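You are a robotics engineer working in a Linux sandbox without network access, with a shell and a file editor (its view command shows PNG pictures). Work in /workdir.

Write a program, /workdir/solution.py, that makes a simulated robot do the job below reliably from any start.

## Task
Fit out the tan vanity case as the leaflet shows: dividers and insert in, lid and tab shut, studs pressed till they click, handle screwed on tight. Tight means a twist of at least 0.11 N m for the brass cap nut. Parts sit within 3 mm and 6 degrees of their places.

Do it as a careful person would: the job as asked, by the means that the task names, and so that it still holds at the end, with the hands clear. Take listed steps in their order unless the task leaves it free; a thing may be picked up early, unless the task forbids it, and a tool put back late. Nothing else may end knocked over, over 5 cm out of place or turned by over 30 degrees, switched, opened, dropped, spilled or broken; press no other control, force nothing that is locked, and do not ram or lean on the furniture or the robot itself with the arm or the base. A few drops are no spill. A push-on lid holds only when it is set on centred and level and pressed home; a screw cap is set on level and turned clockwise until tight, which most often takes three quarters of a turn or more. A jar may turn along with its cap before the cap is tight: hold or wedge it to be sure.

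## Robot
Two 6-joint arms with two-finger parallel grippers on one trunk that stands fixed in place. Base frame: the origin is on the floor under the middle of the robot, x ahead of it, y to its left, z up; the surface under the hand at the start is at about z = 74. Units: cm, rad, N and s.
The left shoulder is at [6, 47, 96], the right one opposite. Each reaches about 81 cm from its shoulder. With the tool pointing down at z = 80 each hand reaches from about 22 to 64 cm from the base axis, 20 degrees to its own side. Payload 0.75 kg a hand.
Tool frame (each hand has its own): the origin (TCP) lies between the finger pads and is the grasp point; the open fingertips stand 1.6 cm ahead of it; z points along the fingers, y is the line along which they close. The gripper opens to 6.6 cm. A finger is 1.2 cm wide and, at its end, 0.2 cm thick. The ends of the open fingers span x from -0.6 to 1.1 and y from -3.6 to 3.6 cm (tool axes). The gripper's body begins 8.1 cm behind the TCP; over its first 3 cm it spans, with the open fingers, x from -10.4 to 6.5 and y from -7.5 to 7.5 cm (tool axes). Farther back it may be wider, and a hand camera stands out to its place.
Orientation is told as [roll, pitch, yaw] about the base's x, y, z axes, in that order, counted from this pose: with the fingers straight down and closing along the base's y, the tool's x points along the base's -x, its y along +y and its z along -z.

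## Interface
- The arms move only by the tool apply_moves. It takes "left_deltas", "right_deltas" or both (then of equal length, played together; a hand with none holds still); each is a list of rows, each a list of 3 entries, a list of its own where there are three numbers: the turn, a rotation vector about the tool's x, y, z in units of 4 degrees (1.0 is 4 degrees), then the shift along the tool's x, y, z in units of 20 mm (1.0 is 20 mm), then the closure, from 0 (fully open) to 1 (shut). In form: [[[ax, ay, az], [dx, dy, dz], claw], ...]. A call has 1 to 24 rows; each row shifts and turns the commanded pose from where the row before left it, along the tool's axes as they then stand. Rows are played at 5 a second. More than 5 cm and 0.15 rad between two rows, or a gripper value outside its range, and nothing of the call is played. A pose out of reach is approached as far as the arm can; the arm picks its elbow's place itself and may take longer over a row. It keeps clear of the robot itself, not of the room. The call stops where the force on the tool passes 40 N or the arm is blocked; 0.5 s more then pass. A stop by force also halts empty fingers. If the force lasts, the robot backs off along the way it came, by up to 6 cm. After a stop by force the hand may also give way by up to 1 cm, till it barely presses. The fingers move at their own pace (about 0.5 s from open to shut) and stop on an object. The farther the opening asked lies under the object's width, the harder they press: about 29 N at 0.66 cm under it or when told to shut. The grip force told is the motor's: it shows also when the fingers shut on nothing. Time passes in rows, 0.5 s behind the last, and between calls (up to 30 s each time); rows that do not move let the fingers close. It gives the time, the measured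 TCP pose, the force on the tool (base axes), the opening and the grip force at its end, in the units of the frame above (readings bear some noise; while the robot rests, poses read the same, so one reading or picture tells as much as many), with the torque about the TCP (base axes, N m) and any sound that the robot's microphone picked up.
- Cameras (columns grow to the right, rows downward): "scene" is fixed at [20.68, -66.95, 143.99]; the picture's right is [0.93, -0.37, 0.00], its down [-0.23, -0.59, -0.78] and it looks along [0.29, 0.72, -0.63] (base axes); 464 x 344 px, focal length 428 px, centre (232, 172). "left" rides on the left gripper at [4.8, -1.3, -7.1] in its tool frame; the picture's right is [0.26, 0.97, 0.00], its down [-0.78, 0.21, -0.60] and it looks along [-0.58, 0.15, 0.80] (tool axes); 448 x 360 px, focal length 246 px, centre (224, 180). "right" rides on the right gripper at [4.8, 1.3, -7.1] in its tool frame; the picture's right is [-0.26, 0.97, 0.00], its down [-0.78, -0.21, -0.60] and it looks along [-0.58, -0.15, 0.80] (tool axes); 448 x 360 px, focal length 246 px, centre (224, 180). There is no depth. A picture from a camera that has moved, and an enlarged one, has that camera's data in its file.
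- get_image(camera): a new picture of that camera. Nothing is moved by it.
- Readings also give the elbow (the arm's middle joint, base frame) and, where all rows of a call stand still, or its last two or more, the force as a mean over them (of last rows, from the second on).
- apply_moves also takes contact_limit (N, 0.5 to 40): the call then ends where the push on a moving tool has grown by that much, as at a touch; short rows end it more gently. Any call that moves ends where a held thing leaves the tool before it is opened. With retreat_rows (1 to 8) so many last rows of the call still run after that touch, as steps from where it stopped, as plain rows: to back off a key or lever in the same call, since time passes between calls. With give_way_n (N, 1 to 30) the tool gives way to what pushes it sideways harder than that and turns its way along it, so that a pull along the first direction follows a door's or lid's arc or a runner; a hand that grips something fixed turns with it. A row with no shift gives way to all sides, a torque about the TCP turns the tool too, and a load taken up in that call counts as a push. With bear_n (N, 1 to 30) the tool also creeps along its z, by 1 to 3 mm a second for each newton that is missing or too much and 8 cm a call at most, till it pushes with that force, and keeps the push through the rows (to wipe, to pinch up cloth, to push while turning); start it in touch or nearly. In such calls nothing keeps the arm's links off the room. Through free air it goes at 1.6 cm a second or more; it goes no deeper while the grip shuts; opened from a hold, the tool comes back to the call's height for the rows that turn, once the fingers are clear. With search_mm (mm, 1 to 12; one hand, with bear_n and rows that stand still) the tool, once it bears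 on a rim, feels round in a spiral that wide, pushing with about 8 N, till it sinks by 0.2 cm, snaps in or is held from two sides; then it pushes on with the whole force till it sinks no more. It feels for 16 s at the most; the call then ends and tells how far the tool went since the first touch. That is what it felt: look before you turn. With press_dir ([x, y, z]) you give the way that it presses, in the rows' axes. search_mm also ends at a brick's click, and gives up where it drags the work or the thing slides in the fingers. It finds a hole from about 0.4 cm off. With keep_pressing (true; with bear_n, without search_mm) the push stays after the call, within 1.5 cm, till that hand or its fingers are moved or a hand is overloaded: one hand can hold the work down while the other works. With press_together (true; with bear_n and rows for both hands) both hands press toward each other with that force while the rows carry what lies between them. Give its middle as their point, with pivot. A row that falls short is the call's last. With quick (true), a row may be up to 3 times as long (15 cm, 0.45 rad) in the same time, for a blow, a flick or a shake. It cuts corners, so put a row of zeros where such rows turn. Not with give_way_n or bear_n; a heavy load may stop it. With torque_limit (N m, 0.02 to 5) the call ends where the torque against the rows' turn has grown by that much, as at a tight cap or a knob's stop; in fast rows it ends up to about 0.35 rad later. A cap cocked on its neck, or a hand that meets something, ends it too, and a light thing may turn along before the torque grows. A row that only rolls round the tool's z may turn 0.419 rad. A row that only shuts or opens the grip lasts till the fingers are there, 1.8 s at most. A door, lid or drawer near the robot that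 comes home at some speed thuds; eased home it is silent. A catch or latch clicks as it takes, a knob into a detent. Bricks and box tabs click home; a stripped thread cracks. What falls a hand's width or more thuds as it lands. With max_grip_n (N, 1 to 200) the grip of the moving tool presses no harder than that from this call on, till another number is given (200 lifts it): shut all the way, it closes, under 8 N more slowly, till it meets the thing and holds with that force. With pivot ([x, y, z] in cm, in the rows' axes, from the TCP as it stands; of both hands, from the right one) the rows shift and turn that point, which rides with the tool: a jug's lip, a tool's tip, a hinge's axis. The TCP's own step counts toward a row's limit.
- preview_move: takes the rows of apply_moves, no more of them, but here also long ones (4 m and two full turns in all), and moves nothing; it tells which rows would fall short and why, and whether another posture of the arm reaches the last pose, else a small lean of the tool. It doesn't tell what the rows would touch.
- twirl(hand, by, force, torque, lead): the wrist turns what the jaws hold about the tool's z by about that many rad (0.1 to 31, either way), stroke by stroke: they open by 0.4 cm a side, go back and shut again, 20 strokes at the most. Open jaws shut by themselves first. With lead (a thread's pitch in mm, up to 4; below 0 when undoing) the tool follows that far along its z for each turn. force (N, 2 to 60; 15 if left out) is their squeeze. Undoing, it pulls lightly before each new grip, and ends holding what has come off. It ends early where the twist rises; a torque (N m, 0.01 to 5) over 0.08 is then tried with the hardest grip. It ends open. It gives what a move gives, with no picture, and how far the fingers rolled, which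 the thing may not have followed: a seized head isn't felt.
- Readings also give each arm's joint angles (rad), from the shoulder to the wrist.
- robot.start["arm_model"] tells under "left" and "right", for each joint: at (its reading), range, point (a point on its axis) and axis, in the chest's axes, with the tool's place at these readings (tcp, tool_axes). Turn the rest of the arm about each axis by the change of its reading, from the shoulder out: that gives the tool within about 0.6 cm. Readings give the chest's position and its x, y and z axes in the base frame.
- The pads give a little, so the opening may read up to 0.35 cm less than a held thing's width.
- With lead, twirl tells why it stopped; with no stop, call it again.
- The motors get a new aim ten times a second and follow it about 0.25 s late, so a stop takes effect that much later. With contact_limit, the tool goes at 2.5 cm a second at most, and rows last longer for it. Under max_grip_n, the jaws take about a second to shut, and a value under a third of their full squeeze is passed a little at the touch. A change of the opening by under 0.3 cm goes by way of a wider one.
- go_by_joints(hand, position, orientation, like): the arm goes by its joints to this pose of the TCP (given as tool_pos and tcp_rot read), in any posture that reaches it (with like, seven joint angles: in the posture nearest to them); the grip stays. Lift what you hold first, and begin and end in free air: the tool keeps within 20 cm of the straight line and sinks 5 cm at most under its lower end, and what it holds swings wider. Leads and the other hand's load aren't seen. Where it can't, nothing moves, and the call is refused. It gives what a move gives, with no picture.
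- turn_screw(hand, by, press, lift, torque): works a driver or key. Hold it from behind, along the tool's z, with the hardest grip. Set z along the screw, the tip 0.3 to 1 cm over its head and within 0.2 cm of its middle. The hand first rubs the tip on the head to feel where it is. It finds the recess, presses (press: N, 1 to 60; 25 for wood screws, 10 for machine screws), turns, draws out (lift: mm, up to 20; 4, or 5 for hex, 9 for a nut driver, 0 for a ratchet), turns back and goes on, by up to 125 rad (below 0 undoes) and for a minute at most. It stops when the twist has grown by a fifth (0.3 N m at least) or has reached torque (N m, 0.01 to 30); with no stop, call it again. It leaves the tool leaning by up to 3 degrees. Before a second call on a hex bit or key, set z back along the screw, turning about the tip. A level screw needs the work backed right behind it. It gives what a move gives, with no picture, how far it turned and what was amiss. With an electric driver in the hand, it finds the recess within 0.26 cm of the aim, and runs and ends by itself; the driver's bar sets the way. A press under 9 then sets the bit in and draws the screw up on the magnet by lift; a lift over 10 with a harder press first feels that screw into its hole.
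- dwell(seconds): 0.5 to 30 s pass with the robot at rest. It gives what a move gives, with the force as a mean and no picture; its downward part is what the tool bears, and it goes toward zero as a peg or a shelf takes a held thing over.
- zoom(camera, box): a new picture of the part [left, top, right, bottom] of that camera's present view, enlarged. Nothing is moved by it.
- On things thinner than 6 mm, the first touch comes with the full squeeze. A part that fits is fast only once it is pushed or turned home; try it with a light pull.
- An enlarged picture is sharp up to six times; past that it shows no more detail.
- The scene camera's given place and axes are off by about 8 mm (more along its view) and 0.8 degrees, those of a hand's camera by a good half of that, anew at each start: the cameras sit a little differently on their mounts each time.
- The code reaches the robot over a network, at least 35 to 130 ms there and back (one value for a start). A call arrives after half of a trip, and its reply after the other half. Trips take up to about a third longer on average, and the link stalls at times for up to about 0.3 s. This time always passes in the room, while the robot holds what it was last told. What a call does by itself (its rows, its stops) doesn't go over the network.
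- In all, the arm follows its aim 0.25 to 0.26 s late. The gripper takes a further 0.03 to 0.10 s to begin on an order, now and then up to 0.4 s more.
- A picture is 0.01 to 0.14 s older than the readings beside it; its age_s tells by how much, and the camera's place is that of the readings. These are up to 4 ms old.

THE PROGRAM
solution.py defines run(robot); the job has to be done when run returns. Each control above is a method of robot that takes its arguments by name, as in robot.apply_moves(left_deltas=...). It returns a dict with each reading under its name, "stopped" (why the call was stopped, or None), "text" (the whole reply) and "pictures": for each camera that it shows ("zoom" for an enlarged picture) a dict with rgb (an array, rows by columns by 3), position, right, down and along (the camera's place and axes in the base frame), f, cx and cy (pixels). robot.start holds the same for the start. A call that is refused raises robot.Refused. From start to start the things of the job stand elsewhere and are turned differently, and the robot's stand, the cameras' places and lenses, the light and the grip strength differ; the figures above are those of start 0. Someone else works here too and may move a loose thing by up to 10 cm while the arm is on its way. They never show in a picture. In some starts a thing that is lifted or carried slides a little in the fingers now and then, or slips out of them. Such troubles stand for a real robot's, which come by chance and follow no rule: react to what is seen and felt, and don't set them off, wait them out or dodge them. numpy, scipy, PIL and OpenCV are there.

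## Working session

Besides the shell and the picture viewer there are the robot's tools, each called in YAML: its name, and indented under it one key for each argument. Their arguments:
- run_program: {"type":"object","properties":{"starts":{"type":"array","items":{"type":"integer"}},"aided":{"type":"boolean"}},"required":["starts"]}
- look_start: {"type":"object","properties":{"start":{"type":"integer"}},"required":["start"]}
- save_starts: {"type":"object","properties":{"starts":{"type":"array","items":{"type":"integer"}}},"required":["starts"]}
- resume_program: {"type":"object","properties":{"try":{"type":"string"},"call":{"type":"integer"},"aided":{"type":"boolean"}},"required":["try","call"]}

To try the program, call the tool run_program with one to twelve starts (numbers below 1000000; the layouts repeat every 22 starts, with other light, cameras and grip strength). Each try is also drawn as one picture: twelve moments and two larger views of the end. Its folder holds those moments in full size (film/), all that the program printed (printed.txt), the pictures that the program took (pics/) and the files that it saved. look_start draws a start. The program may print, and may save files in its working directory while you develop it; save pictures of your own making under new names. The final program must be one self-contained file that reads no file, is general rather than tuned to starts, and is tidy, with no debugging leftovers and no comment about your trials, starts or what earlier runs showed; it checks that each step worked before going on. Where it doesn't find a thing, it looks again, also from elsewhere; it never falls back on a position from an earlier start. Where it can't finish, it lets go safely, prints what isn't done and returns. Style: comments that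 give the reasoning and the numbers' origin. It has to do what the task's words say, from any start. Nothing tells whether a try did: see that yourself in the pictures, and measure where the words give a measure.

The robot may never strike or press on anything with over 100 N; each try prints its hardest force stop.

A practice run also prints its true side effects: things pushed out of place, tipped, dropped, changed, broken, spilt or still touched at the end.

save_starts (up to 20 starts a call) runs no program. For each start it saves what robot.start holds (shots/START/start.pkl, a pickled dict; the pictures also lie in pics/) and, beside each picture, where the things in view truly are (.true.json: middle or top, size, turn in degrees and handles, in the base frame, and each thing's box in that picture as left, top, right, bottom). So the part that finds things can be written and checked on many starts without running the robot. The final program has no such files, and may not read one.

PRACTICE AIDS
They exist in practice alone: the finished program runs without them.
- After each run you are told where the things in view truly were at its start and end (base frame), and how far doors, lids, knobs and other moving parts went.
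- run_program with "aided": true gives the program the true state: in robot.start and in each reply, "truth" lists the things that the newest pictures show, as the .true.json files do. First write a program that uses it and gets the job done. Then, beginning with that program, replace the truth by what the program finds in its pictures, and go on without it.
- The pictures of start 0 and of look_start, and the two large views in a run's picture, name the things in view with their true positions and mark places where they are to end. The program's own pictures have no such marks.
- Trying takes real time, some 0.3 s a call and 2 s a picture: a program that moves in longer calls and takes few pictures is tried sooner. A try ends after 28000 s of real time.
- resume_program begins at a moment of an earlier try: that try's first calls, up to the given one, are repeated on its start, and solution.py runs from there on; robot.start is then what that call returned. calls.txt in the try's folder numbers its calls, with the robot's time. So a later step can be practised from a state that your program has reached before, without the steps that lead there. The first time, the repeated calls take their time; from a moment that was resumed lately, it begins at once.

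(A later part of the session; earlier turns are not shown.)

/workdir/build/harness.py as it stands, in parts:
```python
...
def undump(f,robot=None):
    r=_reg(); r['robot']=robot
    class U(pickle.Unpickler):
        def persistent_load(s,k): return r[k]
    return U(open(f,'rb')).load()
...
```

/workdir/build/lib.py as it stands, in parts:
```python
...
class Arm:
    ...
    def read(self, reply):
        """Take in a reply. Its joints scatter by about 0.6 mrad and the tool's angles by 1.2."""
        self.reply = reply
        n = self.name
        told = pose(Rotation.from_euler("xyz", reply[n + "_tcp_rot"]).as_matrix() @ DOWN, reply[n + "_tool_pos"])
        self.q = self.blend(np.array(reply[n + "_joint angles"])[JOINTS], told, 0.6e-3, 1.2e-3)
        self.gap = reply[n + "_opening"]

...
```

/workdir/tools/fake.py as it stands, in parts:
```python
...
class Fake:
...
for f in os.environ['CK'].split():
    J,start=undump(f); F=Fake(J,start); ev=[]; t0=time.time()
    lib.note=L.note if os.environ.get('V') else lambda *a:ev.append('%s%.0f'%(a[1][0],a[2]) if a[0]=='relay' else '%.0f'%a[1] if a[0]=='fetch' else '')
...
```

```bash
cd /workdir; cat src/75_case*
```

```text
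# ---------------------------------------------------------------- the case itself

# The open case is pinched by a wall, above the ribs of the grooves, or else by the edge of its lid.
CASE_GRIPS = [(0.5, pinches([(x, -5.22, 6.3) for x in (0, -2, 2, -5, 5)], (0, 180), SLANTS, 1.0)),
              (0.5, pinches([(x, y, 6.3) for x in (-8.7, 8.7) for y in (0.5, -1, -3)], (90, 270), SLANTS, 1.0)),
              (1.4, hinged(HINGE, LID_OPEN) @ pose(rx(np.pi / 2), [0, -4.7, 8.5])
               @ pinches([(-3.2, 0, 0), (3.2, 0, 0)], (0, 180), SLANTS[:5], 1.0))]
BALANCE = np.array([0, 2.5, 7])       # the open case's centre of mass, reckoned from its shape
CARRY = 4.5                           # the case is carried this high: over the handle, which stands 3 cm
# The case weighs about 6 N. The shoulder's motor stalls with it where the wrist's reach and 0.4 of the case's
# add up to 75 cm.
MOST_BURDEN = 72
CASE_SKIN = np.vstack([OPEN.skin, CASE_FLOOR])
TAB_GRIP = np.array([0, -5.74, 6.7])  # the middle of the tab's straight sides


def lid_arcs(lid=LID_OPEN, tab=TAB_OPEN):
    """Ways, in the case's frame, for fingertips that hold the tab by its sides and lead the lid shut.
    The tab turns between them, so the hand's own lean at the start and at the end is free."""
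    share = np.linspace(0, 1, 13)
    places = [moved(hinged(HINGE, lid * (1 - s)) @ hinged(TAB_HINGE, min(tab + s * lid, 100 * DEG)), [TAB_GRIP])[0]
              for s in share]                               # the tab's hinge stops at 100 degrees
    return np.array([pose(rx((first + (last - first) * share) * DEG) @ rz(heading * DEG) @ DOWN, places)
                     for heading in (90, 270) for first, last in ((-10, 35), (10, 45), (-25, 15), (-30, -10))])


def tab_sweeps():
    """Ways for shut fingertips that fold the tab down and push it onto its stud. They lean away from the
    case by more than they taper, so that only their ends touch."""
    places = [(0, y, z) for y, z in ((-8.4, 11.5), (-8.3, 9), (-8.0, 7.6), (-7.5, 6.3), (-7.0, 5.6), (-5.9, 5.6))]
    return np.array([pose(rx(lean * DEG) @ ry(side * DEG) @ rz(heading * DEG) @ DOWN, places)
                     for heading, lean in ((0, 29), (90, 29), (180, 29), (270, 29)) for side in (0, -20, 20)])


TAB_SWEEPS = tab_sweeps()
# All that the left hand must do at the case. Each task is a choice of ways, each way a run of poses.
PLUMB = pose(rz(np.array([0, 90, 180, 270]) * DEG) @ DOWN)[:, None]
TASKS = ([lid_arcs()[:, ::4], TAB_SWEEPS[:, ::5]]
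         + [pose(rx(5 * DEG), [(0, 0, 5), (0, 0, 14)]) @ PLUMB[::2], pose(p=[(0, 0, 4), (0, 0, 14)]) @ PLUMB[3:]]
         + [pose(p=[(*at, 13)]) @ PLUMB[::2] for at in HOLES + POSTS + POSTS])


class CaseHandler(Handler):
    """Moves the case within reach and shuts it."""

    def awkwardness(self, T):
        """How hard the job would be with the case at each of the poses T."""
        cost = np.zeros(len(T))
        for task in TASKS[::-1]:
            able = cost < 30
            if able.any():
                cost[able] += strain(self.left.solve(T[able, None, None] @ task)).max(2).min(1) / 2
        # The hand's body needs room round the case, and more in front of the tab.
        halo = moved(T, [*ring(1, 20, sides=12) * [15, 12, 1], (0, -14, 10), (0, -18, 16)])
        return cost + ((3 - self.bench.distance(halo, [])) ** 2).sum(1) / 4

    def barring(self, part, T):
        """How much harder a loose part would be to take with the case at each of the poses T."""
        arms = [self.left] if kind_of(part) in STOOD else self.arms
        choices = [(cost + 1.5 * (arm is self.right), moved(part.T @ G, np.vstack([HAND, FINGER])))
                   for arm in arms for cost, G, _ in zip(*self.grips(arm, part, self.bench.others(part, self.case)))]
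        if not choices:
            return 0.0
        costs, hands = map(np.array, zip(*choices))
        bulk = OPEN_BULK if kind_of(part) in (LONG, SHORT, INSERT) else BULK
        free = [Thing(bulk, place).distance(hands, 1.0).min(1) > 0.8 for place in T]
        return np.where(free, costs - costs.min(), 15).min(1)

    def case_move(self):
        """The best place for the case, the grip, its width and the parts that are in the way, or None."""
        arm, case, bench = self.left, self.case, self.bench
        x, y, heading = np.mgrid[26:58:2.0, 2:44:2.0, 0:360:12].reshape(3, -1)
        T = pose(rz(heading * DEG), np.c_[x, y, np.full(len(x), case.T[2, 3])])
        T = T[abs(norm(T[:, :2, 3] - arm.shoulder[:2]) - 42) < 11]
        T = np.vstack([[case.T], T[bench.bareness(moved(T, BODY.skin)).min(1) > 1]])
        cost, crowding = self.awkwardness(T) + 0.03 * norm((T - case.T)[:, :3, 3]), {}
        price = {part: 6 if part.shape is INSERT else 2.5 for part in self.loose(HANDLE, INSERT, *BRASSES)}
        for thing in bench.others(case):
            room = np.r_[4, thing.distance(moved(T[1:], CASE_SKIN), 4.0).min(1)]
            crowding[thing] = room < (1.8 if thing.shape in BRASSES else 1.2)
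            cost += np.where(crowding[thing], price.get(thing, np.inf), 0.15 * (4 - room) ** 2)
        places = np.r_[0, 1 + np.argsort(cost[1:])[:500]]
        cost = cost[places] + sum(self.barring(part, T[places]) * ~crowding[part][places] / 2
                                  for part in self.loose(*GRIPS))
        widths = np.concatenate([np.full(len(G), width) for width, G in CASE_GRIPS])
        G = np.vstack([G for _, G in CASE_GRIPS])
        # The case would swing about the line between the fingers, the more the farther its mass is beside it.
        swing = np.cross(BALANCE - G[:, :3, 3], G[:, :3, 1])[:, 2]
        own = (swing / 2.5) ** 2 + 2 * (widths > 1) + (tilt_of(G @ pose(DOWN)) / 0.6) ** 2
        own += self.visit(arm, case.T @ G, 3.2, bench.things, 0) + np.maximum(self.burden(case.T, G) - MOST_BURDEN, 0) / 3
        G, widths, own = G[np.isfinite(own)], widths[np.isfinite(own)], own[np.isfinite(own)]
        if not len(G):
            return None
        total = cost[:, None] + own / 2 + strain(arm.solve(T[places, None] @ G))
        total[~(self.burden(shift(z=CARRY) @ T[places, None], G) < MOST_BURDEN)] = np.inf
        lowest, best = cost[0] - 1, None                    # moving must be worth the trouble
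        for k, g in zip(*np.unravel_index(np.argsort(total, axis=None)[:250], total.shape)):
            if total[k, g] + 0.5 >= lowest:
                break
            way, crossed = self.case_way(T[places[k]], G[g])
            blockers = [part for part in price if crowding[part][places[k]]]
            crossed = [part for part in crossed if part not in blockers]
            if way is not None and total[k, g] + sum(map(price.get, crossed)) < lowest:
                lowest = total[k, g] + sum(map(price.get, crossed))
                best = T[places[k]], G[g], widths[g], blockers + crossed
        note("case move", cost[0], lowest, best and Thing(OPEN, best[0]), best and best[1][:3, 3], *(best[3] if best else []))
        return best

    def burden(self, T, G):
        """A measure of the load on the shoulder with the case at the poses T, held at G."""
        lever = norm((moved(T, [BALANCE])[..., 0, :] - self.left.shoulder)[..., :2])
        return self.left.reach(np.nan_to_num(self.left.solve(T @ G), nan=0.8)) + 0.4 * lever

    def case_way(self, goal, G):
        """Poses that take the case to a goal, or None, and the loose parts that lie in that way. The case is
        drawn nearer till the arm can lift it, and then carried level, just over the small parts."""
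        arm, movable = self.left, self.loose(HANDLE, INSERT, *BRASSES)
        inward, share = unit((arm.shoulder - self.case.middle) * [1, 1, 0]), np.linspace(0, 1, 25)
        best = None, []
        for veer in (0, 0.6, -0.6):
            drag = pose(p=np.outer(np.arange(16), rz(veer) @ inward)) @ self.case.T
            drag = drag[:1 + (self.burden(shift(z=CARRY) @ drag, G) > MOST_BURDEN).sum()]
            ends = shift(z=CARRY) @ np.array([drag[-1], goal])
            q, step = arm.solve(ends @ G), (ends[1] - ends[0])[:3, 3]
            if np.isnan(q).any() or veer and len(drag) == 1:
                continue
            # It turns the way round that the last joint allows.
            spin = yaw_of(inv(ends[0]) @ ends[1])
            spin += 2 * np.pi * np.round((np.diff(q[:, 5] - q[:, 0])[0] - spin) / (2 * np.pi))
            for bow, rise, late in itertools.product((0, 4, -4), (0, 3), (1, 2.5, 0.5)):
                bend = np.outer(np.sqrt(np.sin(np.pi * share)), bow * unit(np.cross(UP, step)) + rise * UP)
                T = pose(rz(spin * share ** late) @ ends[0, :3, :3], ends[0, :3, 3] + np.outer(share, step) + bend)
                if self.burden(T, G).max() > MOST_BURDEN + 1.5 or not abs(np.diff(arm.solve(T @ G), axis=0)).max() < 1:
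                    continue
                # It hangs 8 degrees askew, so its far edge is up to 2 cm lower than planned.
                skin = moved(np.vstack([shift(z=0.7) @ drag[1:], shift(z=-1.0) @ T[2:]]), CASE_SKIN)
                if self.bench.distance(skin, self.bench.others(self.case, *movable)).min() > 0.4:
                    crossed = [part for part in movable if part.distance(skin, 0.5).min() < 0.3]
                    if best[0] is None or len(crossed) < len(best[1]):
                        best = (drag, T), crossed
                    if not crossed:
                        return best
        return best

    def bring_case(self):
        """Stand the case where the left hand can do all that follows with its fingers pointing down."""
        arm, move = self.left, self.case_move()
        if move is None:
            return
        goal, G, width, blockers = move
        drag, _ = self.case_way(goal, G)[0]
        for part in filter(None, map(self.confirm, blockers)):
            self.relay(part, [Thing(OPEN, T) for T in (drag[-1], *between(drag[-1], goal, 8))])
        self.find_case()
        way, _ = self.case_way(goal, G)
        if way is None:
            raise Setback("the case's way is not clear")
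        drag, carry = [arm.solve(T @ G) for T in way]
        self.pick(arm, self.case, G, width + 2.2, width)
        try:
            arm.play(arm.aims_along(np.vstack([drag, carry[0]]), 0.6, fine=True))
            arm.glide(arm.tip(carry[0]))                # makes up for the sag under the load
            arm.play(arm.aims_along(carry, 0.9, fine=True))
        finally:
            self.lower_case()
        self.find_case()
        if self.awkwardness(self.case.T[None])[0] > self.awkwardness(goal[None])[0] + 4:
            raise Setback("the case did not get to its place")

    def lower_case(self):
        arm = self.left
        T = arm.tip() @ arm.hold
        T = pose(rz(yaw_of(T)), [*T[:2, 3], self.case.T[2, 3]]) @ inv(arm.hold)
        for _ in range(3):            # as the table takes the load over, the arm springs up again
            arm.glide(shift(z=-0.1) @ T, 0.4)
            note("down", arm.tip()[:3, 3] - T[:3, 3], arm.reply["left_force"])
            if arm.tip()[2, 3] < T[2, 3] + 0.2:
                break
        self.let_go(arm)
        self.put_case(T @ arm.hold)

    def easiest(self, ways, opening, things):
        """Of ways in the case's frame, the one that the left hand follows most easily, in the base frame."""
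        T = self.case.T @ ways
        cost = self.bench.effort(self.left, T, opening, things).max(1) + 0.1 * np.arange(len(T)) / len(T)
        cost += strain(self.left.solve(T[:, 0] @ shift(z=-HOVER)))
        cost[abs(np.diff(self.left.solve(T), axis=1)).max((1, 2), initial=0) > 1] = np.inf
        if np.isinf(cost.min()):
            raise Setback("the left hand can't get at the case")
        note("way", cost.argmin(), cost.min())
        return T[cost.argmin()]

    def read_case(self):
        """Look at the case and tell the angles at which its lid and tab stand."""
        before, base = self.case.shape, hinged(HINGE, LID_OPEN * (self.case.shape is OPEN))
        self.bench.things.append(Thing(OPEN_BULK, self.case.T))       # the hand keeps clear of a lid that may be up
        try:
            views = self.bench.inspect(self.use(self.left), Thing(TAB, self.case.T @ base @ hinged(TAB_HINGE, 1)), 2, 30)
        finally:
            self.bench.things.pop()
        if before is not OPEN:
            trials = [Thing(shape, self.case.T) for shape in (OPEN, TABLESS)]
            scores = [fit(trial, views, self.bench.others(self.case), [0.6, 0.6, *STILL[2:5], 0.08], 1.2) for trial in trials]
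            note("read case", np.array(scores), trials[1])
            if max(scores) < SEEN:
                self.find_case()
                raise Setback("the case has moved")
            self.put_case(trials[np.argmax(scores)].T)

        def swung(shape, base, hinge, angles):
            trials = [Thing(shape, base @ hinged(hinge, angle * DEG)) for angle in angles]
            scores = [fit(trial, views, known, [0.1, 0.15, 0.15, 0.3 / shape.radius, 0.01, 0.01], 0.5) for trial in trials]
            note("swung", np.array(scores))
            known.append(trials[np.argmax(scores)])
            return -turn_vector((inv(base) @ known[-1].T)[:3, :3])[0]

        known = [Thing(BODY, self.case.T)]
        lid = swung(BARE_LID, self.case.T, HINGE, (0, 102, 96, 90, 84, 78, 72, 66))
        tab = swung(TAB, self.case.T @ hinged(HINGE, lid), TAB_HINGE, range(0, 101, 14))
        note("angles", lid / DEG, tab / DEG)
        self.case.shape = OPEN if lid > 0.5 else AJAR if tab > 0.1 else SHUT
        return lid, tab

    def shut_lid(self, again):
        arm = self.use(self.left)
        if self.case.shape is OPEN:
            self.find_case()
        angles = self.read_case()
        if self.case.shape is not OPEN:
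            return
        arc = self.easiest(lid_arcs(*angles), 4.6, self.bench.others(self.case, *self.fitted))
        arm.opening = 4.8
        self.bench.go(arm, arc[0] @ shift(z=-HOVER))
        arm.glide(arc[0], 0.8)
        arm.settle(arc[0], 0.12, 4)
        try:
            # A light grip lets the tab turn between the fingers.
            if not 2.4 < arm.grip(0, max_grip_n=5) < 3.2:
                raise Setback("the fingers missed the tab")
            self.case.shape = AJAR
            arm.play(arm.aims_along(arm.solve(arc), 0.6, fine=True))
            note("lid", arm.gap, arm.tip()[:3, 3] - arc[-1, :3, 3])
            arm.glide(shift(z=-1.0) @ arc[-1], 0.3)
        finally:
            arm.grip(4.6, max_grip_n=200)
        arm.glide(arm.tip() @ shift(z=-HOVER), 0.8)
        self.read_case()
        if self.case.shape is OPEN:
            raise Setback("the lid is still open")

    def shut_tab(self, again):
        arm = self.use(self.left)
        if again:
            self.find_case()
        sweep = self.easiest(TAB_SWEEPS, 0, self.bench.others(self.case, *self.fitted) + [Thing(TABLESS, self.case.T)])
        arm.opening, arm.heard = 0, ""
        self.bench.go(arm, sweep[0])
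        arm.play(arm.aims_along(arm.solve(sweep[:-1]), 0.5, fine=True))
        arm.settle(sweep[-2], 0.15, 3)
        for T in between(sweep[-2], sweep[-1], 0.25)[1:]:
            if "click" not in arm.heard:
                arm.nudge(T)
                note("tab", moved(inv(self.case.T), [arm.tip()[:3, 3]]))
        clicked = "click" in arm.heard
        arm.glide(sweep[-3] @ shift(z=-HOVER), 0.8)
        self.case.shape = SHUT
        self.read_case()
        if not (clicked or again and self.case.shape is SHUT):
            raise Setback("the tab did not click")
        self.case.shape = SHUT
```

```bash
cd /workdir; cat src/80_job*; cat build/harness.py; cat tools/dev
```

```text
# ---------------------------------------------------------------- the job

FLOOR, RIBS = 0.5, 5.0                # heights in the case: of its floor, and of the tops of the grooves' ribs
SEATS = {LONG: FLOOR, SHORT: FLOOR, INSERT: FLOOR + 4.4, STUD: LID_TOP - 0.6, COLLAR: LID_TOP,
         HANDLE: LID_TOP + 0.7, NUT: LID_TOP + 1.1}
# Dividers are let go once their grooves guide them, before the hand meets the lid or the other divider.
RELEASES = {LONG: RIBS - 1.2, SHORT: FLOOR + 0.9, INSERT: SEATS[INSERT]}
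# A pin or post finds its hole from about 1 mm off. After two misses the next tries are made that far aside.
PROBES = [(0, 0), (0, 0)] + [(0.11 * np.cos(a), 0.11 * np.sin(a)) for a in np.array([0, 180, 90, 270]) * DEG]
THREAD, PITCH = 12 * np.pi, 0.1 / (2 * np.pi)       # a nut reaches its seat after six turns of 1 mm
TWIST_TEST = (10, 10)
TIGHT = 0.15                          # N m: the 0.11 asked for, and the scatter of the reading


class Job(CaseHandler):
    """The leaflet's steps."""

    def look_down(self):
        """Views past the held part, by which its hold is measured."""
        arm = self.left
        views = [snap(arm)]
        if arm.load.shape in BRASSES:
            views.append(snap(arm, moved(arm.tip(), [(0.5, 0, 0.5)])[0], 7))
        self.check_hold(arm, views[-1])
        return views

    def hover(self, seats, height, aside=0.0):
        """Bring the held part over the easiest of its seats in the case. With the hand standing aside,
        the camera sees past the part. Measures part and case, and returns that seat."""
        arm, part = self.left, self.left.load
        for _ in range(2):
            low = self.case.T @ seats @ inv(arm.hold)
            high = shift(z=height) @ low @ shift(-aside)
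            cost = sum(self.bench.effort(arm, T, arm.gap + 1, self.bench.others(part)) for T in (low, high))
            cost += 0.2 * np.nan_to_num(abs(arm.solve(high) - arm.q).max(1))
            if np.isinf(cost.min()):
                self.put_aside(arm)
                raise Setback("the %s can't be brought to its place as it was held" % NAMES[part.shape])
            self.bench.go(arm, high[cost.argmin()])
            seat, views = seats[cost.argmin()], self.look_down()
            # The insert fills the whole picture; for it, the last look at the case must do.
            if part.shape is INSERT or self.case_shows(views, [0.15, 0.15, 0.04, 0.002, 0.002, 0.008], 0.4):
                return turned_to(seat, (inv(self.case.T) @ part.T)[:3, 1]) if part.shape in BRASSES else seat
            self.find_case()
        raise Setback("the case doesn't show where it should")

    def held_height(self):
        """How high in the case the held part's underside is."""
        return (inv(self.case.T) @ self.left.tip() @ self.left.hold)[2, 3]

    def work_down(self, stops, wiggle):
        """Lead the held part through poses in the case, circling by wiggle so that it slips off an edge.
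        Each mm that it lags behind costs 1.5 N, so that is checked after each cm. Tells whether it arrived."""
        arm = self.left
        stops = [arm.tip() @ arm.hold] + [self.case.T @ stop for stop in stops]
        T = np.vstack([between(a, b, 0.25)[1:] for a, b in zip(stops, stops[1:])])
        angle = 1.3 * np.arange(len(T) - 1)
        T[:-1, :2, 3] += wiggle * np.c_[np.cos(angle), np.sin(angle)]
        path = arm.solve(T @ inv(arm.hold))
        if np.isnan(path).any():
            raise Setback("out of the left arm's reach")
        for piece in np.array_split(path, -(-len(path) // 4)):
            arm.play(arm.aims_along(piece, 0.3, fine=True))
            lag = (arm.tip() - arm.tip(piece[-1]))[2, 3]
            if lag > 0.55:
                arm.press(0, 2)
                break
        note("worked", lag, gap_between(stops[-1], arm.tip() @ arm.hold) * [10, 10, 10, 57, 57, 57], arm.reply["left_force"])
        return lag < 0.4

    def offset(self, part, seat):
        """Look how a part sits: how far its middle is from where it belongs, and how far it is turned."""
        views = self.bench.inspect(self.use(self.left), part, 2, 24 if part.shape.radius > 2 else 14)
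        if not self.case_shows(views):
            relative = inv(self.case.T) @ part.T
            self.find_case()
            part.T = self.case.T @ relative
            views = self.bench.inspect(self.left, part, 2, 20)
        trials = [Thing(part.shape, T) for T in between(self.case.T @ seat, part.T, 0.8)]
        for trial in trials:
            trial.quality = fit(trial, views, self.bench.others(part), [0.15, 0.15, 0.4, 0.04, 0.04, 0.02], 0.5)
        best = max(trials, key=lambda trial: trial.quality + 0.05 * (trial is trials[0]))
        part.T, part.quality = best.T, best.quality
        error = inv(self.case.T @ seat) @ part.T
        way = moved(error, [part.shape.middle])[0] - part.shape.middle
        note("sits", np.array([t.quality for t in trials]), way * 10, tilt_of(error) / DEG, part)
        if part.quality < 0.28:
            self.bench.things.remove(part)
            self.missed[part.shape], self.placed = self.case.middle, None
            raise Setback("the %s is not in its place" % NAMES[part.shape])
        return way, tilt_of(error)

    def push_home(self, place, force):
        """Press with shut fingertips on a place in the case."""
        arm = self.left
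        ways = pose(rx(np.array([0, 8, 15]) * DEG), place)[:, None, None] @ PLUMB
        T = self.easiest(shift(z=0.5) @ ways.reshape(-1, 1, 4, 4), 0, self.bench.others(*self.loose(*NAMES)) + [self.case])[0]
        arm.opening = 0
        self.bench.go(arm, T @ shift(z=-HOVER - max(RIM - place[2], 0)))
        arm.glide(T, 0.8)
        arm.settle(T, 0.06)
        arm.glide(shift(z=-0.8) @ T, 0.3)
        arm.press(force)
        note("pushed", moved(inv(self.case.T), [arm.tip()[:3, 3]]) - place)
        arm.glide(T @ shift(z=-HOVER - max(RIM - place[2], 0)), 1.0)

    def place(self, seat):
        """Note that the held part is at its seat, and no longer goes with the hand."""
        arm = self.left
        self.placed, arm.load.T, arm.load = (arm.load, seat), arm.tip() @ arm.hold, None

    def accept(self, force=0):
        """Make sure that the part just placed sits right. One that stands proud is pressed home, and so is a stud
        that has not been heard to snap in, or has popped out again."""
        part, seat = self.placed
        for attempt in range(4):
            way, lean = self.offset(part, seat)
            fast = part.shape is not STUD or self.left.heard.rfind("snap") > self.left.heard.rfind("pop") or attempt == 3
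            if norm(way) < 0.22 and lean < 5 * DEG and fast:          # the task allows 3 mm and 6 degrees
                self.fitted[part], self.placed = seat, None
                return self.put_case(self.case.T)
            if not force or attempt == 3 or norm(way[:2]) > 0.35 or lean > 12 * DEG:
                self.placed = None
                raise Setback("the %s doesn't sit in its place" % NAMES[part.shape])
            top = [1.0 * (part.shape is LONG), 0, part.shape.corners[:, 2].max()]
            self.push_home(moved(inv(self.case.T) @ part.T, [top])[0], force + 3 * attempt)

    def lower_inside(self, kind):
        """Lower a divider or the insert into the case. It has only a millimetre or two to spare, so it goes in
        askew: one end dips in well clear of the wall and is laid against it, and then the other end can't catch."""
        arm = self.left
        # Holding the long divider, the hand's rail would meet the open lid, so it leans away from it.
        lowest = pose(rx(4 * DEG * (kind is LONG)), RELEASES[kind] * UP)
        seats = lowest @ pose(rz(np.pi / 2 * (kind is SHORT))) @ likenesses(kind)
        if not arm.load:
            self.fetch(kind, seats)
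        low = self.hover(seats, RIM + 1.8 - RELEASES[kind])
        seat = shift(z=RIM - RELEASES[kind]) @ low
        side = np.array([1.0, 1.0 * (kind is INSERT), 0])             # the end or corner that leads, in the part
        side *= np.sign((seat[:3, :3] @ side)[1] - 1e-6) * -1         # toward the front: the hand tips from the lid
        askew = seat @ pose(turn(0.5 * np.cross(UP, side / kind.corners.max(0))))
        dip = 0.5 * abs(side).sum()
        start = self.case.T @ shift(z=dip + 0.4) @ askew @ shift(*-0.25 * side) @ inv(arm.hold)
        arm.glide(start)
        arm.settle(start, 0.08)
        entry = [shift(z=dip - 0.6) @ askew @ shift(*aside * side) for aside in (-0.25, 0.2)]
        going = self.work_down(entry + [shift(z=-0.7) @ seat @ shift(*0.1 * side), shift(z=-1.3) @ seat], 0)
        self.look_down()
        # The hand steadies itself just over the ribs, where a divider must find its grooves.
        for height in [RIBS + 0.3, RIBS - 1.2] * (kind in STOOD) + [RELEASES[kind]] * (kind is not LONG):
            stop = shift(z=height - RIM) @ seat
            going = going and (self.work_down([stop], 0) or self.work_down([stop], 0.25))
            if going and height > RIBS:
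                arm.settle(self.case.T @ stop @ inv(arm.hold), 0.08, 3)
        self.look_down()
        if self.held_height() > max(RIBS - 0.4, SEATS[kind] + 1.5) or tilt_of(arm.load.T) > 9 * DEG:
            arm.glide(shift(z=RIM + 2.5 - self.held_height()) @ arm.tip())
            raise Setback("the %s caught on the way in" % NAMES[kind])
        self.place(shift(z=SEATS[kind]) @ inv(lowest) @ low)
        self.let_go(arm)

    def fit_inside(self, kind, again):
        if not self.placed:
            if again:
                self.find_case()
            self.lower_inside(kind)
        self.accept(8)

    def seen_height(self):
        """The held part's height in the case by sight. A push bends the arm by more than its readings show."""
        case = Thing(self.case.shape, self.case.T)
        quality = fit(case, self.look_down(), self.bench.others(self.case), [0.15, 0.15, 0.25, 0.005, 0.005, 0.008], 0.4)
        note("seen", quality, gap_between(self.case.T, case.T) * [10, 10, 10, 57, 57, 57], (inv(case.T) @ self.left.load.T)[:3, 3])
        return (inv(case.T) @ self.left.load.T)[2, 3] if quality > SEEN else self.held_height() + 0.1

    def mate(self, at, entry, sure):
        """Start the held part on a post or in a hole, whose mouth it meets at the height entry. It has
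        found it if it sinks by sure. Sliding about would drag the case along, so the hand pecks.
        Returns the part's seat."""
        arm, kind = self.left, self.left.load.shape
        for probe in PROBES:
            seat = self.hover(shift(*at, entry) @ likenesses(kind), 1.5, 1.2 * (kind is not HANDLE))
            T = shift(*probe) @ self.case.T @ seat @ inv(arm.hold)
            arm.play(arm.aims_along(arm.line(shift(z=0.5) @ T, shift(z=1.2) @ T), 0.5, fine=True))
            arm.heard = ""
            arm.dip(T, sure + 0.5)
            note("peck", self.held_height() - entry, gap_between(T, arm.tip()) * [10, 10, 10, 57, 57, 57], arm.reply["left_force"])
            if "snap" in arm.heard or self.seen_height() < entry - sure:
                return pose(seat[:3, :3], (*at, SEATS[kind]))
            arm.glide(shift(z=1.5) @ T)
        raise Setback("the %s did not find its place" % NAMES[kind])

    def fit_stud(self, at, again):
        arm = self.left
        if not self.placed:
            if not arm.load:
                self.fetch(STUD, shift(*at, LID_TOP) @ likenesses(STUD), 50 * DEG)
            seat = self.mate(at, LID_TOP, 0.22)
            for force in (8, 15):
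                if "snap" not in arm.heard:
                    arm.press(force)
                    note("press", force, self.held_height() - SEATS[STUD], arm.reply["left_force"])
            self.place(seat)
            self.let_go(arm)
        self.accept(18)

    def fit_on_posts(self, kind, at, again):
        """Slip a collar over a post, or the handle over both."""
        if not self.placed:
            if not self.left.load:
                self.fetch(kind, shift(*at, SEATS[kind] + 0.5) @ likenesses(kind))
            seat = self.mate(at, POST_TOP, 0.25)
            if not self.work_down([shift(z=0.1) @ seat], 0):
                self.work_down([shift(z=0.1) @ seat], 0.2)
            self.place(seat)
            self.let_go(self.left)
        self.accept()

    def nut_grip(self, axis, heading):
        """Where the fingertips hold a nut on its post: near its foot, and with the last joint's axis through it."""
        height = SEATS[NUT] + 0.5 + PITCH * max(THREAD - self.wound, 0)
        return pose(rz(heading) @ DOWN, moved(self.case.T, [(*axis, height)])[0]) @ shift(0.3)

    def regrip_nut(self, axis, q6):
        """Open, turn the last joint back to q6 and take the nut again."""
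        arm = self.left
        arm.press(0, 1)
        arm.grip(2.6)
        arm.spin(q6 - arm.q[5], 0.41)
        arm.settle(self.nut_grip(axis, yaw_of(arm.tip() @ pose(DOWN))), 0.07, 4)
        if not 1.35 < arm.grip(0) < 1.95:
            raise Setback("the fingers missed the cap nut")

    def fit_nut(self, at, again):
        arm = self.left
        if self.placed:
            way, lean = self.offset(*self.placed)
            if norm(way[:2]) > 0.3 or lean > 10 * DEG:
                self.placed = None
                raise Setback("the cap nut is not on its post")
            T = self.easiest(inv(self.case.T) @ self.nut_grip(at, np.arange(6.0))[:, None], 2.6, [self.case])[0]
            arm.opening = 2.6
            self.bench.go(arm, T @ shift(z=-HOVER))
            arm.glide(T)
            self.regrip_nut(at, 2.75)
        else:
            if not arm.load:
                self.fetch(NUT, shift(*at, POST_TOP) @ likenesses(NUT), 1 * DEG)
            self.place(self.mate(at, POST_TOP, 0.13))
            self.wound = 0
        # Lowering the last joint's angle turns the nut clockwise.
        for _ in range(10):
            before = arm.q[5]
            free = arm.spin(-np.clip(THREAD + 0.3 - self.wound, 0.1, max(before + 2.75, 0.1)), 0.4, torque_limit=0.08)
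            self.wound += before - arm.q[5]
            note("stroke", self.wound, arm.gap, arm.reply["left_torque"], moved(inv(self.case.T), [arm.tip()[:3, 3]]))
            if self.wound > THREAD - 0.3:
                break
            self.regrip_nut(at, 2.75)
        # The case would turn along, so the hand bears down on it.
        for force in TWIST_TEST:
            self.regrip_nut(at, max(arm.q[5], -1.5))
            arm.press(force)
            twists = []
            for _ in range(7):
                arm.spin(-0.07, 0.08)
                twists.append(arm.reply["left_torque"] @ -arm.command[:3, 2])
            note("twists", force, np.array(twists), arm.gap, arm.reply["left_force"])
        self.let_go(arm)
        self.accept()

    def recover(self):
        """After a setback, free any hand that holds nothing, or nothing that it can go on with."""
        for arm in self.arms:
            part = arm.load
            if part is self.case:
                self.lower_case()
            elif part and arm.gap < GRIPS[part.shape][0] - (0.28 if part.shape in STOOD else 0.5):
                self.bench.things.remove(part)
                self.missed[part.shape], arm.load = arm.tip()[:3, 3], None
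            elif not part and self.bench.distance(arm.tip()[None, :3, 3], self.bench.things) < 1.5:
                self.let_go(arm)

    def empty_hands(self):
        """Leave whatever a hand holds on the table, and take both hands clear."""
        self.recover()
        for arm in self.arms:
            if arm.load:
                self.put_aside(arm)
        for arm in self.arms:
            self.use(arm)

    def steps(self):
        yield "the survey", lambda again: self.survey()
        yield "standing the case within reach", lambda again: self.bring_case()
        for kind in (LONG, SHORT, INSERT):
            yield "the " + NAMES[kind], partial(self.fit_inside, kind)
        yield "the lid", self.shut_lid
        yield "the tab", self.shut_tab
        for number, at in enumerate(HOLES, 1):
            yield "stud %d" % number, partial(self.fit_stud, at)
        for number, at in enumerate(POSTS, 1):
            yield "collar %d" % number, partial(self.fit_on_posts, COLLAR, at)
        yield "the handle", partial(self.fit_on_posts, HANDLE, (0, 0))
        for number, at in enumerate(POSTS, 1):
            yield "cap nut %d" % number, partial(self.fit_nut, at)

    def attempt(self, name, step, tries=4):
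        for number in range(tries):
            try:
                if number:
                    self.recover()
                step(again=number > 0)
                return True
            except Setback as setback:
                print("%s: %s" % (name, setback))
        return False


def run(robot):
    job = Job(robot)
    steps = list(job.steps())
    while steps and job.attempt(*steps[0]):
        del steps[0]
    job.attempt("clearing the hands", lambda again: job.empty_hands())
    print("Not done: " + ", ".join(name for name, _ in steps) if steps else "The case is fitted out.")
"""Development wrapper: logs calls, compares estimates with the truth, saves checkpoints."""
import pickle,sys,traceback,time,os
import numpy as np, lib
from lib import *
def _reg():
    r={k:v for k,v in vars(lib).items() if isinstance(v,lib.Shape)}; r.update({'STOOD%d'%i:v for i,v in enumerate(lib.STOOD.values())}); return r
def dump(o,f):
    ids={id(v):k for k,v in _reg().items()}
    class P(pickle.Pickler):
        def persistent_id(s,x): return 'robot' if isinstance(x,Log) else ids.get(id(x))
    with open(f,'wb') as h: P(h).dump(o)
def undump(f,robot=None):
    r=_reg(); r['robot']=robot
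    class U(pickle.Unpickler):
        def persistent_load(s,k): return r[k]
    return U(open(f,'rb')).load()
LET={STUD:'S',NUT:'N',COLLAR:'C',LONG:'Lo',SHORT:'Sh',INSERT:'In',HANDLE:'Ha',OPEN:'Ca',AJAR:'Ca',SHUT:'Ca'}
TRUE={'S':('corner stud',.85),'N':('cap nut',1),'C':('collar',.35),'Lo':('long divider',2.2),'Sh':('short divider',2.2),'In':('insert',1.3),'Ha':('leather handle',1.5),'Ca':('vanity case',3.9)}
class Log:
    def __init__(s, robot):
        s.robot = robot; s.start = robot.start; s.Refused = robot.Refused; s.n0=0
        s.log = [('start', {}, s.strip(robot.start))]; s.truth=robot.start.get('truth'); s.t=0
    def strip(s, r):
        r = dict(r); r['pictures'] = {k: {a: b for a, b in v.items() if a != 'rgb'} for k, v in r.get('pictures', {}).items()}
        return r
    def __getattr__(s, n):
        if n.startswith('__'): raise AttributeError(n)
        def f(**k):
            r = getattr(s.robot, n)(**k); s.log.append((n, k, s.strip(r))); s.truth=r.get('truth') or s.truth; s.t=r.get('time',s.t)
            if r.get('stopped') or r.get('heard'): s.note('!!',r.get('stopped') or '',r.get('heard') or '')
            return r
        return f
    def fmt(s,a):
        if isinstance(a,lib.Thing):
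            k=LET.get(kind_of(a),'?'); n,h=TRUE.get(k,('??',0)); c=moved(a.T,[[0,0,h]])[0]; o='%s%s y%.1f t%.0f'%(k,s.fmt(c),yaw_of(a.T)/DEG,tilt_of(a.T)/DEG)
            l=[t for t in s.truth or [] if t['name'].endswith(n)]
            if l:
                t=min(l,key=lambda t:norm(c-t['centre'])); o+=' (true %s y%s t%s)'%(s.fmt(np.array(t['centre'])),t.get('yaw',''),t.get('tilt',''))
            return o
        if isinstance(a,np.ndarray): return '['+' '.join(('%.2f'%x).rstrip('0').rstrip('.') for x in a.ravel())+']'
        return '%.2f'%a if isinstance(a,float) else str(a)
    def note(s,*a): print('#%d %.0fs'%(s.n0+len(s.log)-1,s.t),*map(s.fmt,a))
def main(robot,body):
    L=Log(robot); out=sys.stdout; sys.stdout=open('out.txt','w',buffering=1); lib.note=L.note
    def checkpoint(job,tag):
        n=L.n0+len(L.log)-1; dump((job,L.start),'ck_%04d.pkl'%n); L.note('=====',tag,'cpu %.0f'%time.process_time()); pickle.dump(L.log,open('log.pkl','wb'))
    lib.checkpoint=checkpoint
    ch=lib.Handler.check_hold
    def check_hold(job,arm,view):
        dump((view,job.bench.things,L.truth,job.case),'hold_%04d.pkl'%(L.n0+len(L.log)-1)); return ch(job,arm,view)
    lib.Handler.check_hold=check_hold
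    try: body(L)
    except Exception: print(traceback.format_exc()[-1800:])
    finally: L.note('end cpu %.0f'%time.process_time()); pickle.dump(L.log,open('log.pkl','wb')); sys.stdout=out
def resume(L,f):
    job,L.start=undump(f,L); L.n0=int(f[-8:-4]); return job
def job(robot,skip=(),only=None,ck=None,first=None,last=None,tries=3,go_on=True,pre=None):
    lib.cv2.setNumThreads(1)
    def body(L):
        if ck:
            f=ck
            if not isinstance(ck,str):   # several candidates: the one whose arm stands as this robot's
                q=np.array(robot.start['left_joint angles'])[JOINTS]; f=min(ck,key=lambda f:abs(undump('/workdir/runs/'+f)[0].left.q-q).max())
            J=resume(L,'/workdir/runs/'+f); k0=J.at if first is None else first
        else: J=lib.Job(L); k0=0
        if pre: pre(J)
        for k,(name,step) in enumerate(J.steps()):
            if k<k0 or k in skip or (last is not None and k>last): continue
            J.at=k
            if k: lib.checkpoint(J,'%d %s'%(k,name))
            if not J.attempt(name,step,tries):
                L.note('FAILED',name)
                if k in (0,1,5) or not go_on: break
                if not J.attempt('hands',lambda again:J.empty_hands(),2): break
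        J.at=99; lib.checkpoint(J,'end'); J.attempt('hands',lambda again:J.empty_hands(),2)
    main(robot,body)
#!/bin/bash
# freeze the library and write a development solution.py:  tools/dev "<python expr options>"
cd /workdir; tools/mk; d=/workdir/frozen/$(date +%H%M%S); mkdir -p $d; cp build/lib.py build/harness.py $d/
cat > solution.py <<F
import os,sys
for k in ('OMP_NUM_THREADS','OPENBLAS_NUM_THREADS','MKL_NUM_THREADS'): os.environ[k]='1'
sys.path.insert(0,'$d')
import harness
S=int(os.getcwd().split("start")[-1].split("_")[0]) if "start" in os.getcwd() else -1
def run(robot): harness.job(robot,$1)
F
python -c "import ast;ast.parse(open('build/lib.py').read())" && python -m pyflakes build/lib.py 2>/dev/null | grep -v "'note'"
echo $d
```

```bash
cd /workdir; python - <<'E'
s=open('tools/fake.py').read()
s=s.replace("J,start=undump(f); F=Fake(J,start)","J,start=undump(f); J.placed=None; F=Fake(J,start)")
open('tools/fake.py','w').write(s)
E
time tools/fk 0 1 2 3 5 6 7 8 9 10 11
```

```text
028_start1 stan l0 divi 2 divi 2 inse 0 lid tab stud 0 stud 0 stud 3 stud inf r1 0 coll 0 coll inf r9 1 hand 0 cap  0 cap  inf l5 1 | 1048 s, cpu 17
the long divider: no clear way for the left arm
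029_start3 stan divi 2 divi 1 inse 0 lid tab stud 0 stud 0 stud 0 stud inf r2 0 coll inf r1 1 coll inf r1 1 hand 0 cap  inf r0 0 cap  inf r1 0 | 1062 s, cpu 18
the insert: no clear way for the left arm
029_start6 stan divi 2 divi 2 inse 0 lid tab stud 0 stud 0 stud 2 stud 3 coll 0 coll 0 hand 0 cap  0 cap  1 | 823 s, cpu 15
the insert: no clear way for the left arm
collar 1: neither hand can take the collar
collar 2: neither hand can take the collar
cap nut 2: the cap nut can't be taken as it must be held
026_start8 stan l1 divi 2 divi 2 inse 0 lid tab stud 0 stud inf r4 0 stud inf r3 1 stud inf r2 0 coll inf coll inf hand 0 cap  inf r6 0 cap  inf r2 inf l1 inf l0 inf l0 | 1023 s, cpu 19
029_start10 stan l2 divi 2 divi 3 inse 0 lid tab stud 0 stud 0 stud 3 stud inf r1 0 coll 1 coll 0 hand 0 cap  0 cap  inf r1 0 | 997 s, cpu 14
the lid: the left hand can't get at the case
cap nut 2: neither hand can take the cap nut
028_start0 stan l1 divi 2 divi 2 inse 0 lid tab stud 2 stud inf r1 0 stud inf r2 0 stud 2 coll 1 coll inf r2 2 hand 1 cap  inf r1 0 cap  inf | 954 s, cpu 19
028_start2 stan divi 2 divi 2 inse 0 lid tab stud 0 stud 0 stud 0 stud inf l6 6 coll 3 coll 7 r2 1 hand 0 cap  inf r1 0 cap  inf r4 0 | 1012 s, cpu 16
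the long divider: neither hand can take the long divider
the insert: no clear way for the left arm
029_start5 stan divi inf divi 1 inse 9 lid tab stud 0 stud 0 stud 0 stud inf r4 0 coll 5 l7 1 coll 5 hand 0 cap  inf r1 0 cap  inf r2 0 | 969 s, cpu 17
028_start7 stan divi 2 divi 2 inse 0 lid tab stud 0 stud 0 stud 0 stud inf r1 0 coll 0 coll inf r2 0 hand 3 cap  0 cap  inf r1 0 | 951 s, cpu 14
collar 2: neither hand can take the collar
028_start9 stan divi 2 divi 2 inse 0 lid tab stud 0 stud 0 stud 0 stud 3 coll 0 coll inf hand 2 cap  0 cap  inf r7 0 | 878 s, cpu 12
the lid: the left hand can't get at the case
collar 2: neither hand can take the collar
028_start11 divi 2 divi 2 inse 0 lid tab stud 0 stud 1 stud 2 stud 3 coll 1 coll inf hand 0 cap  0 cap  0 | 758 s, cpu 9
real	1m26.815s
user	2m47.447s
sys	0m2.303s
```

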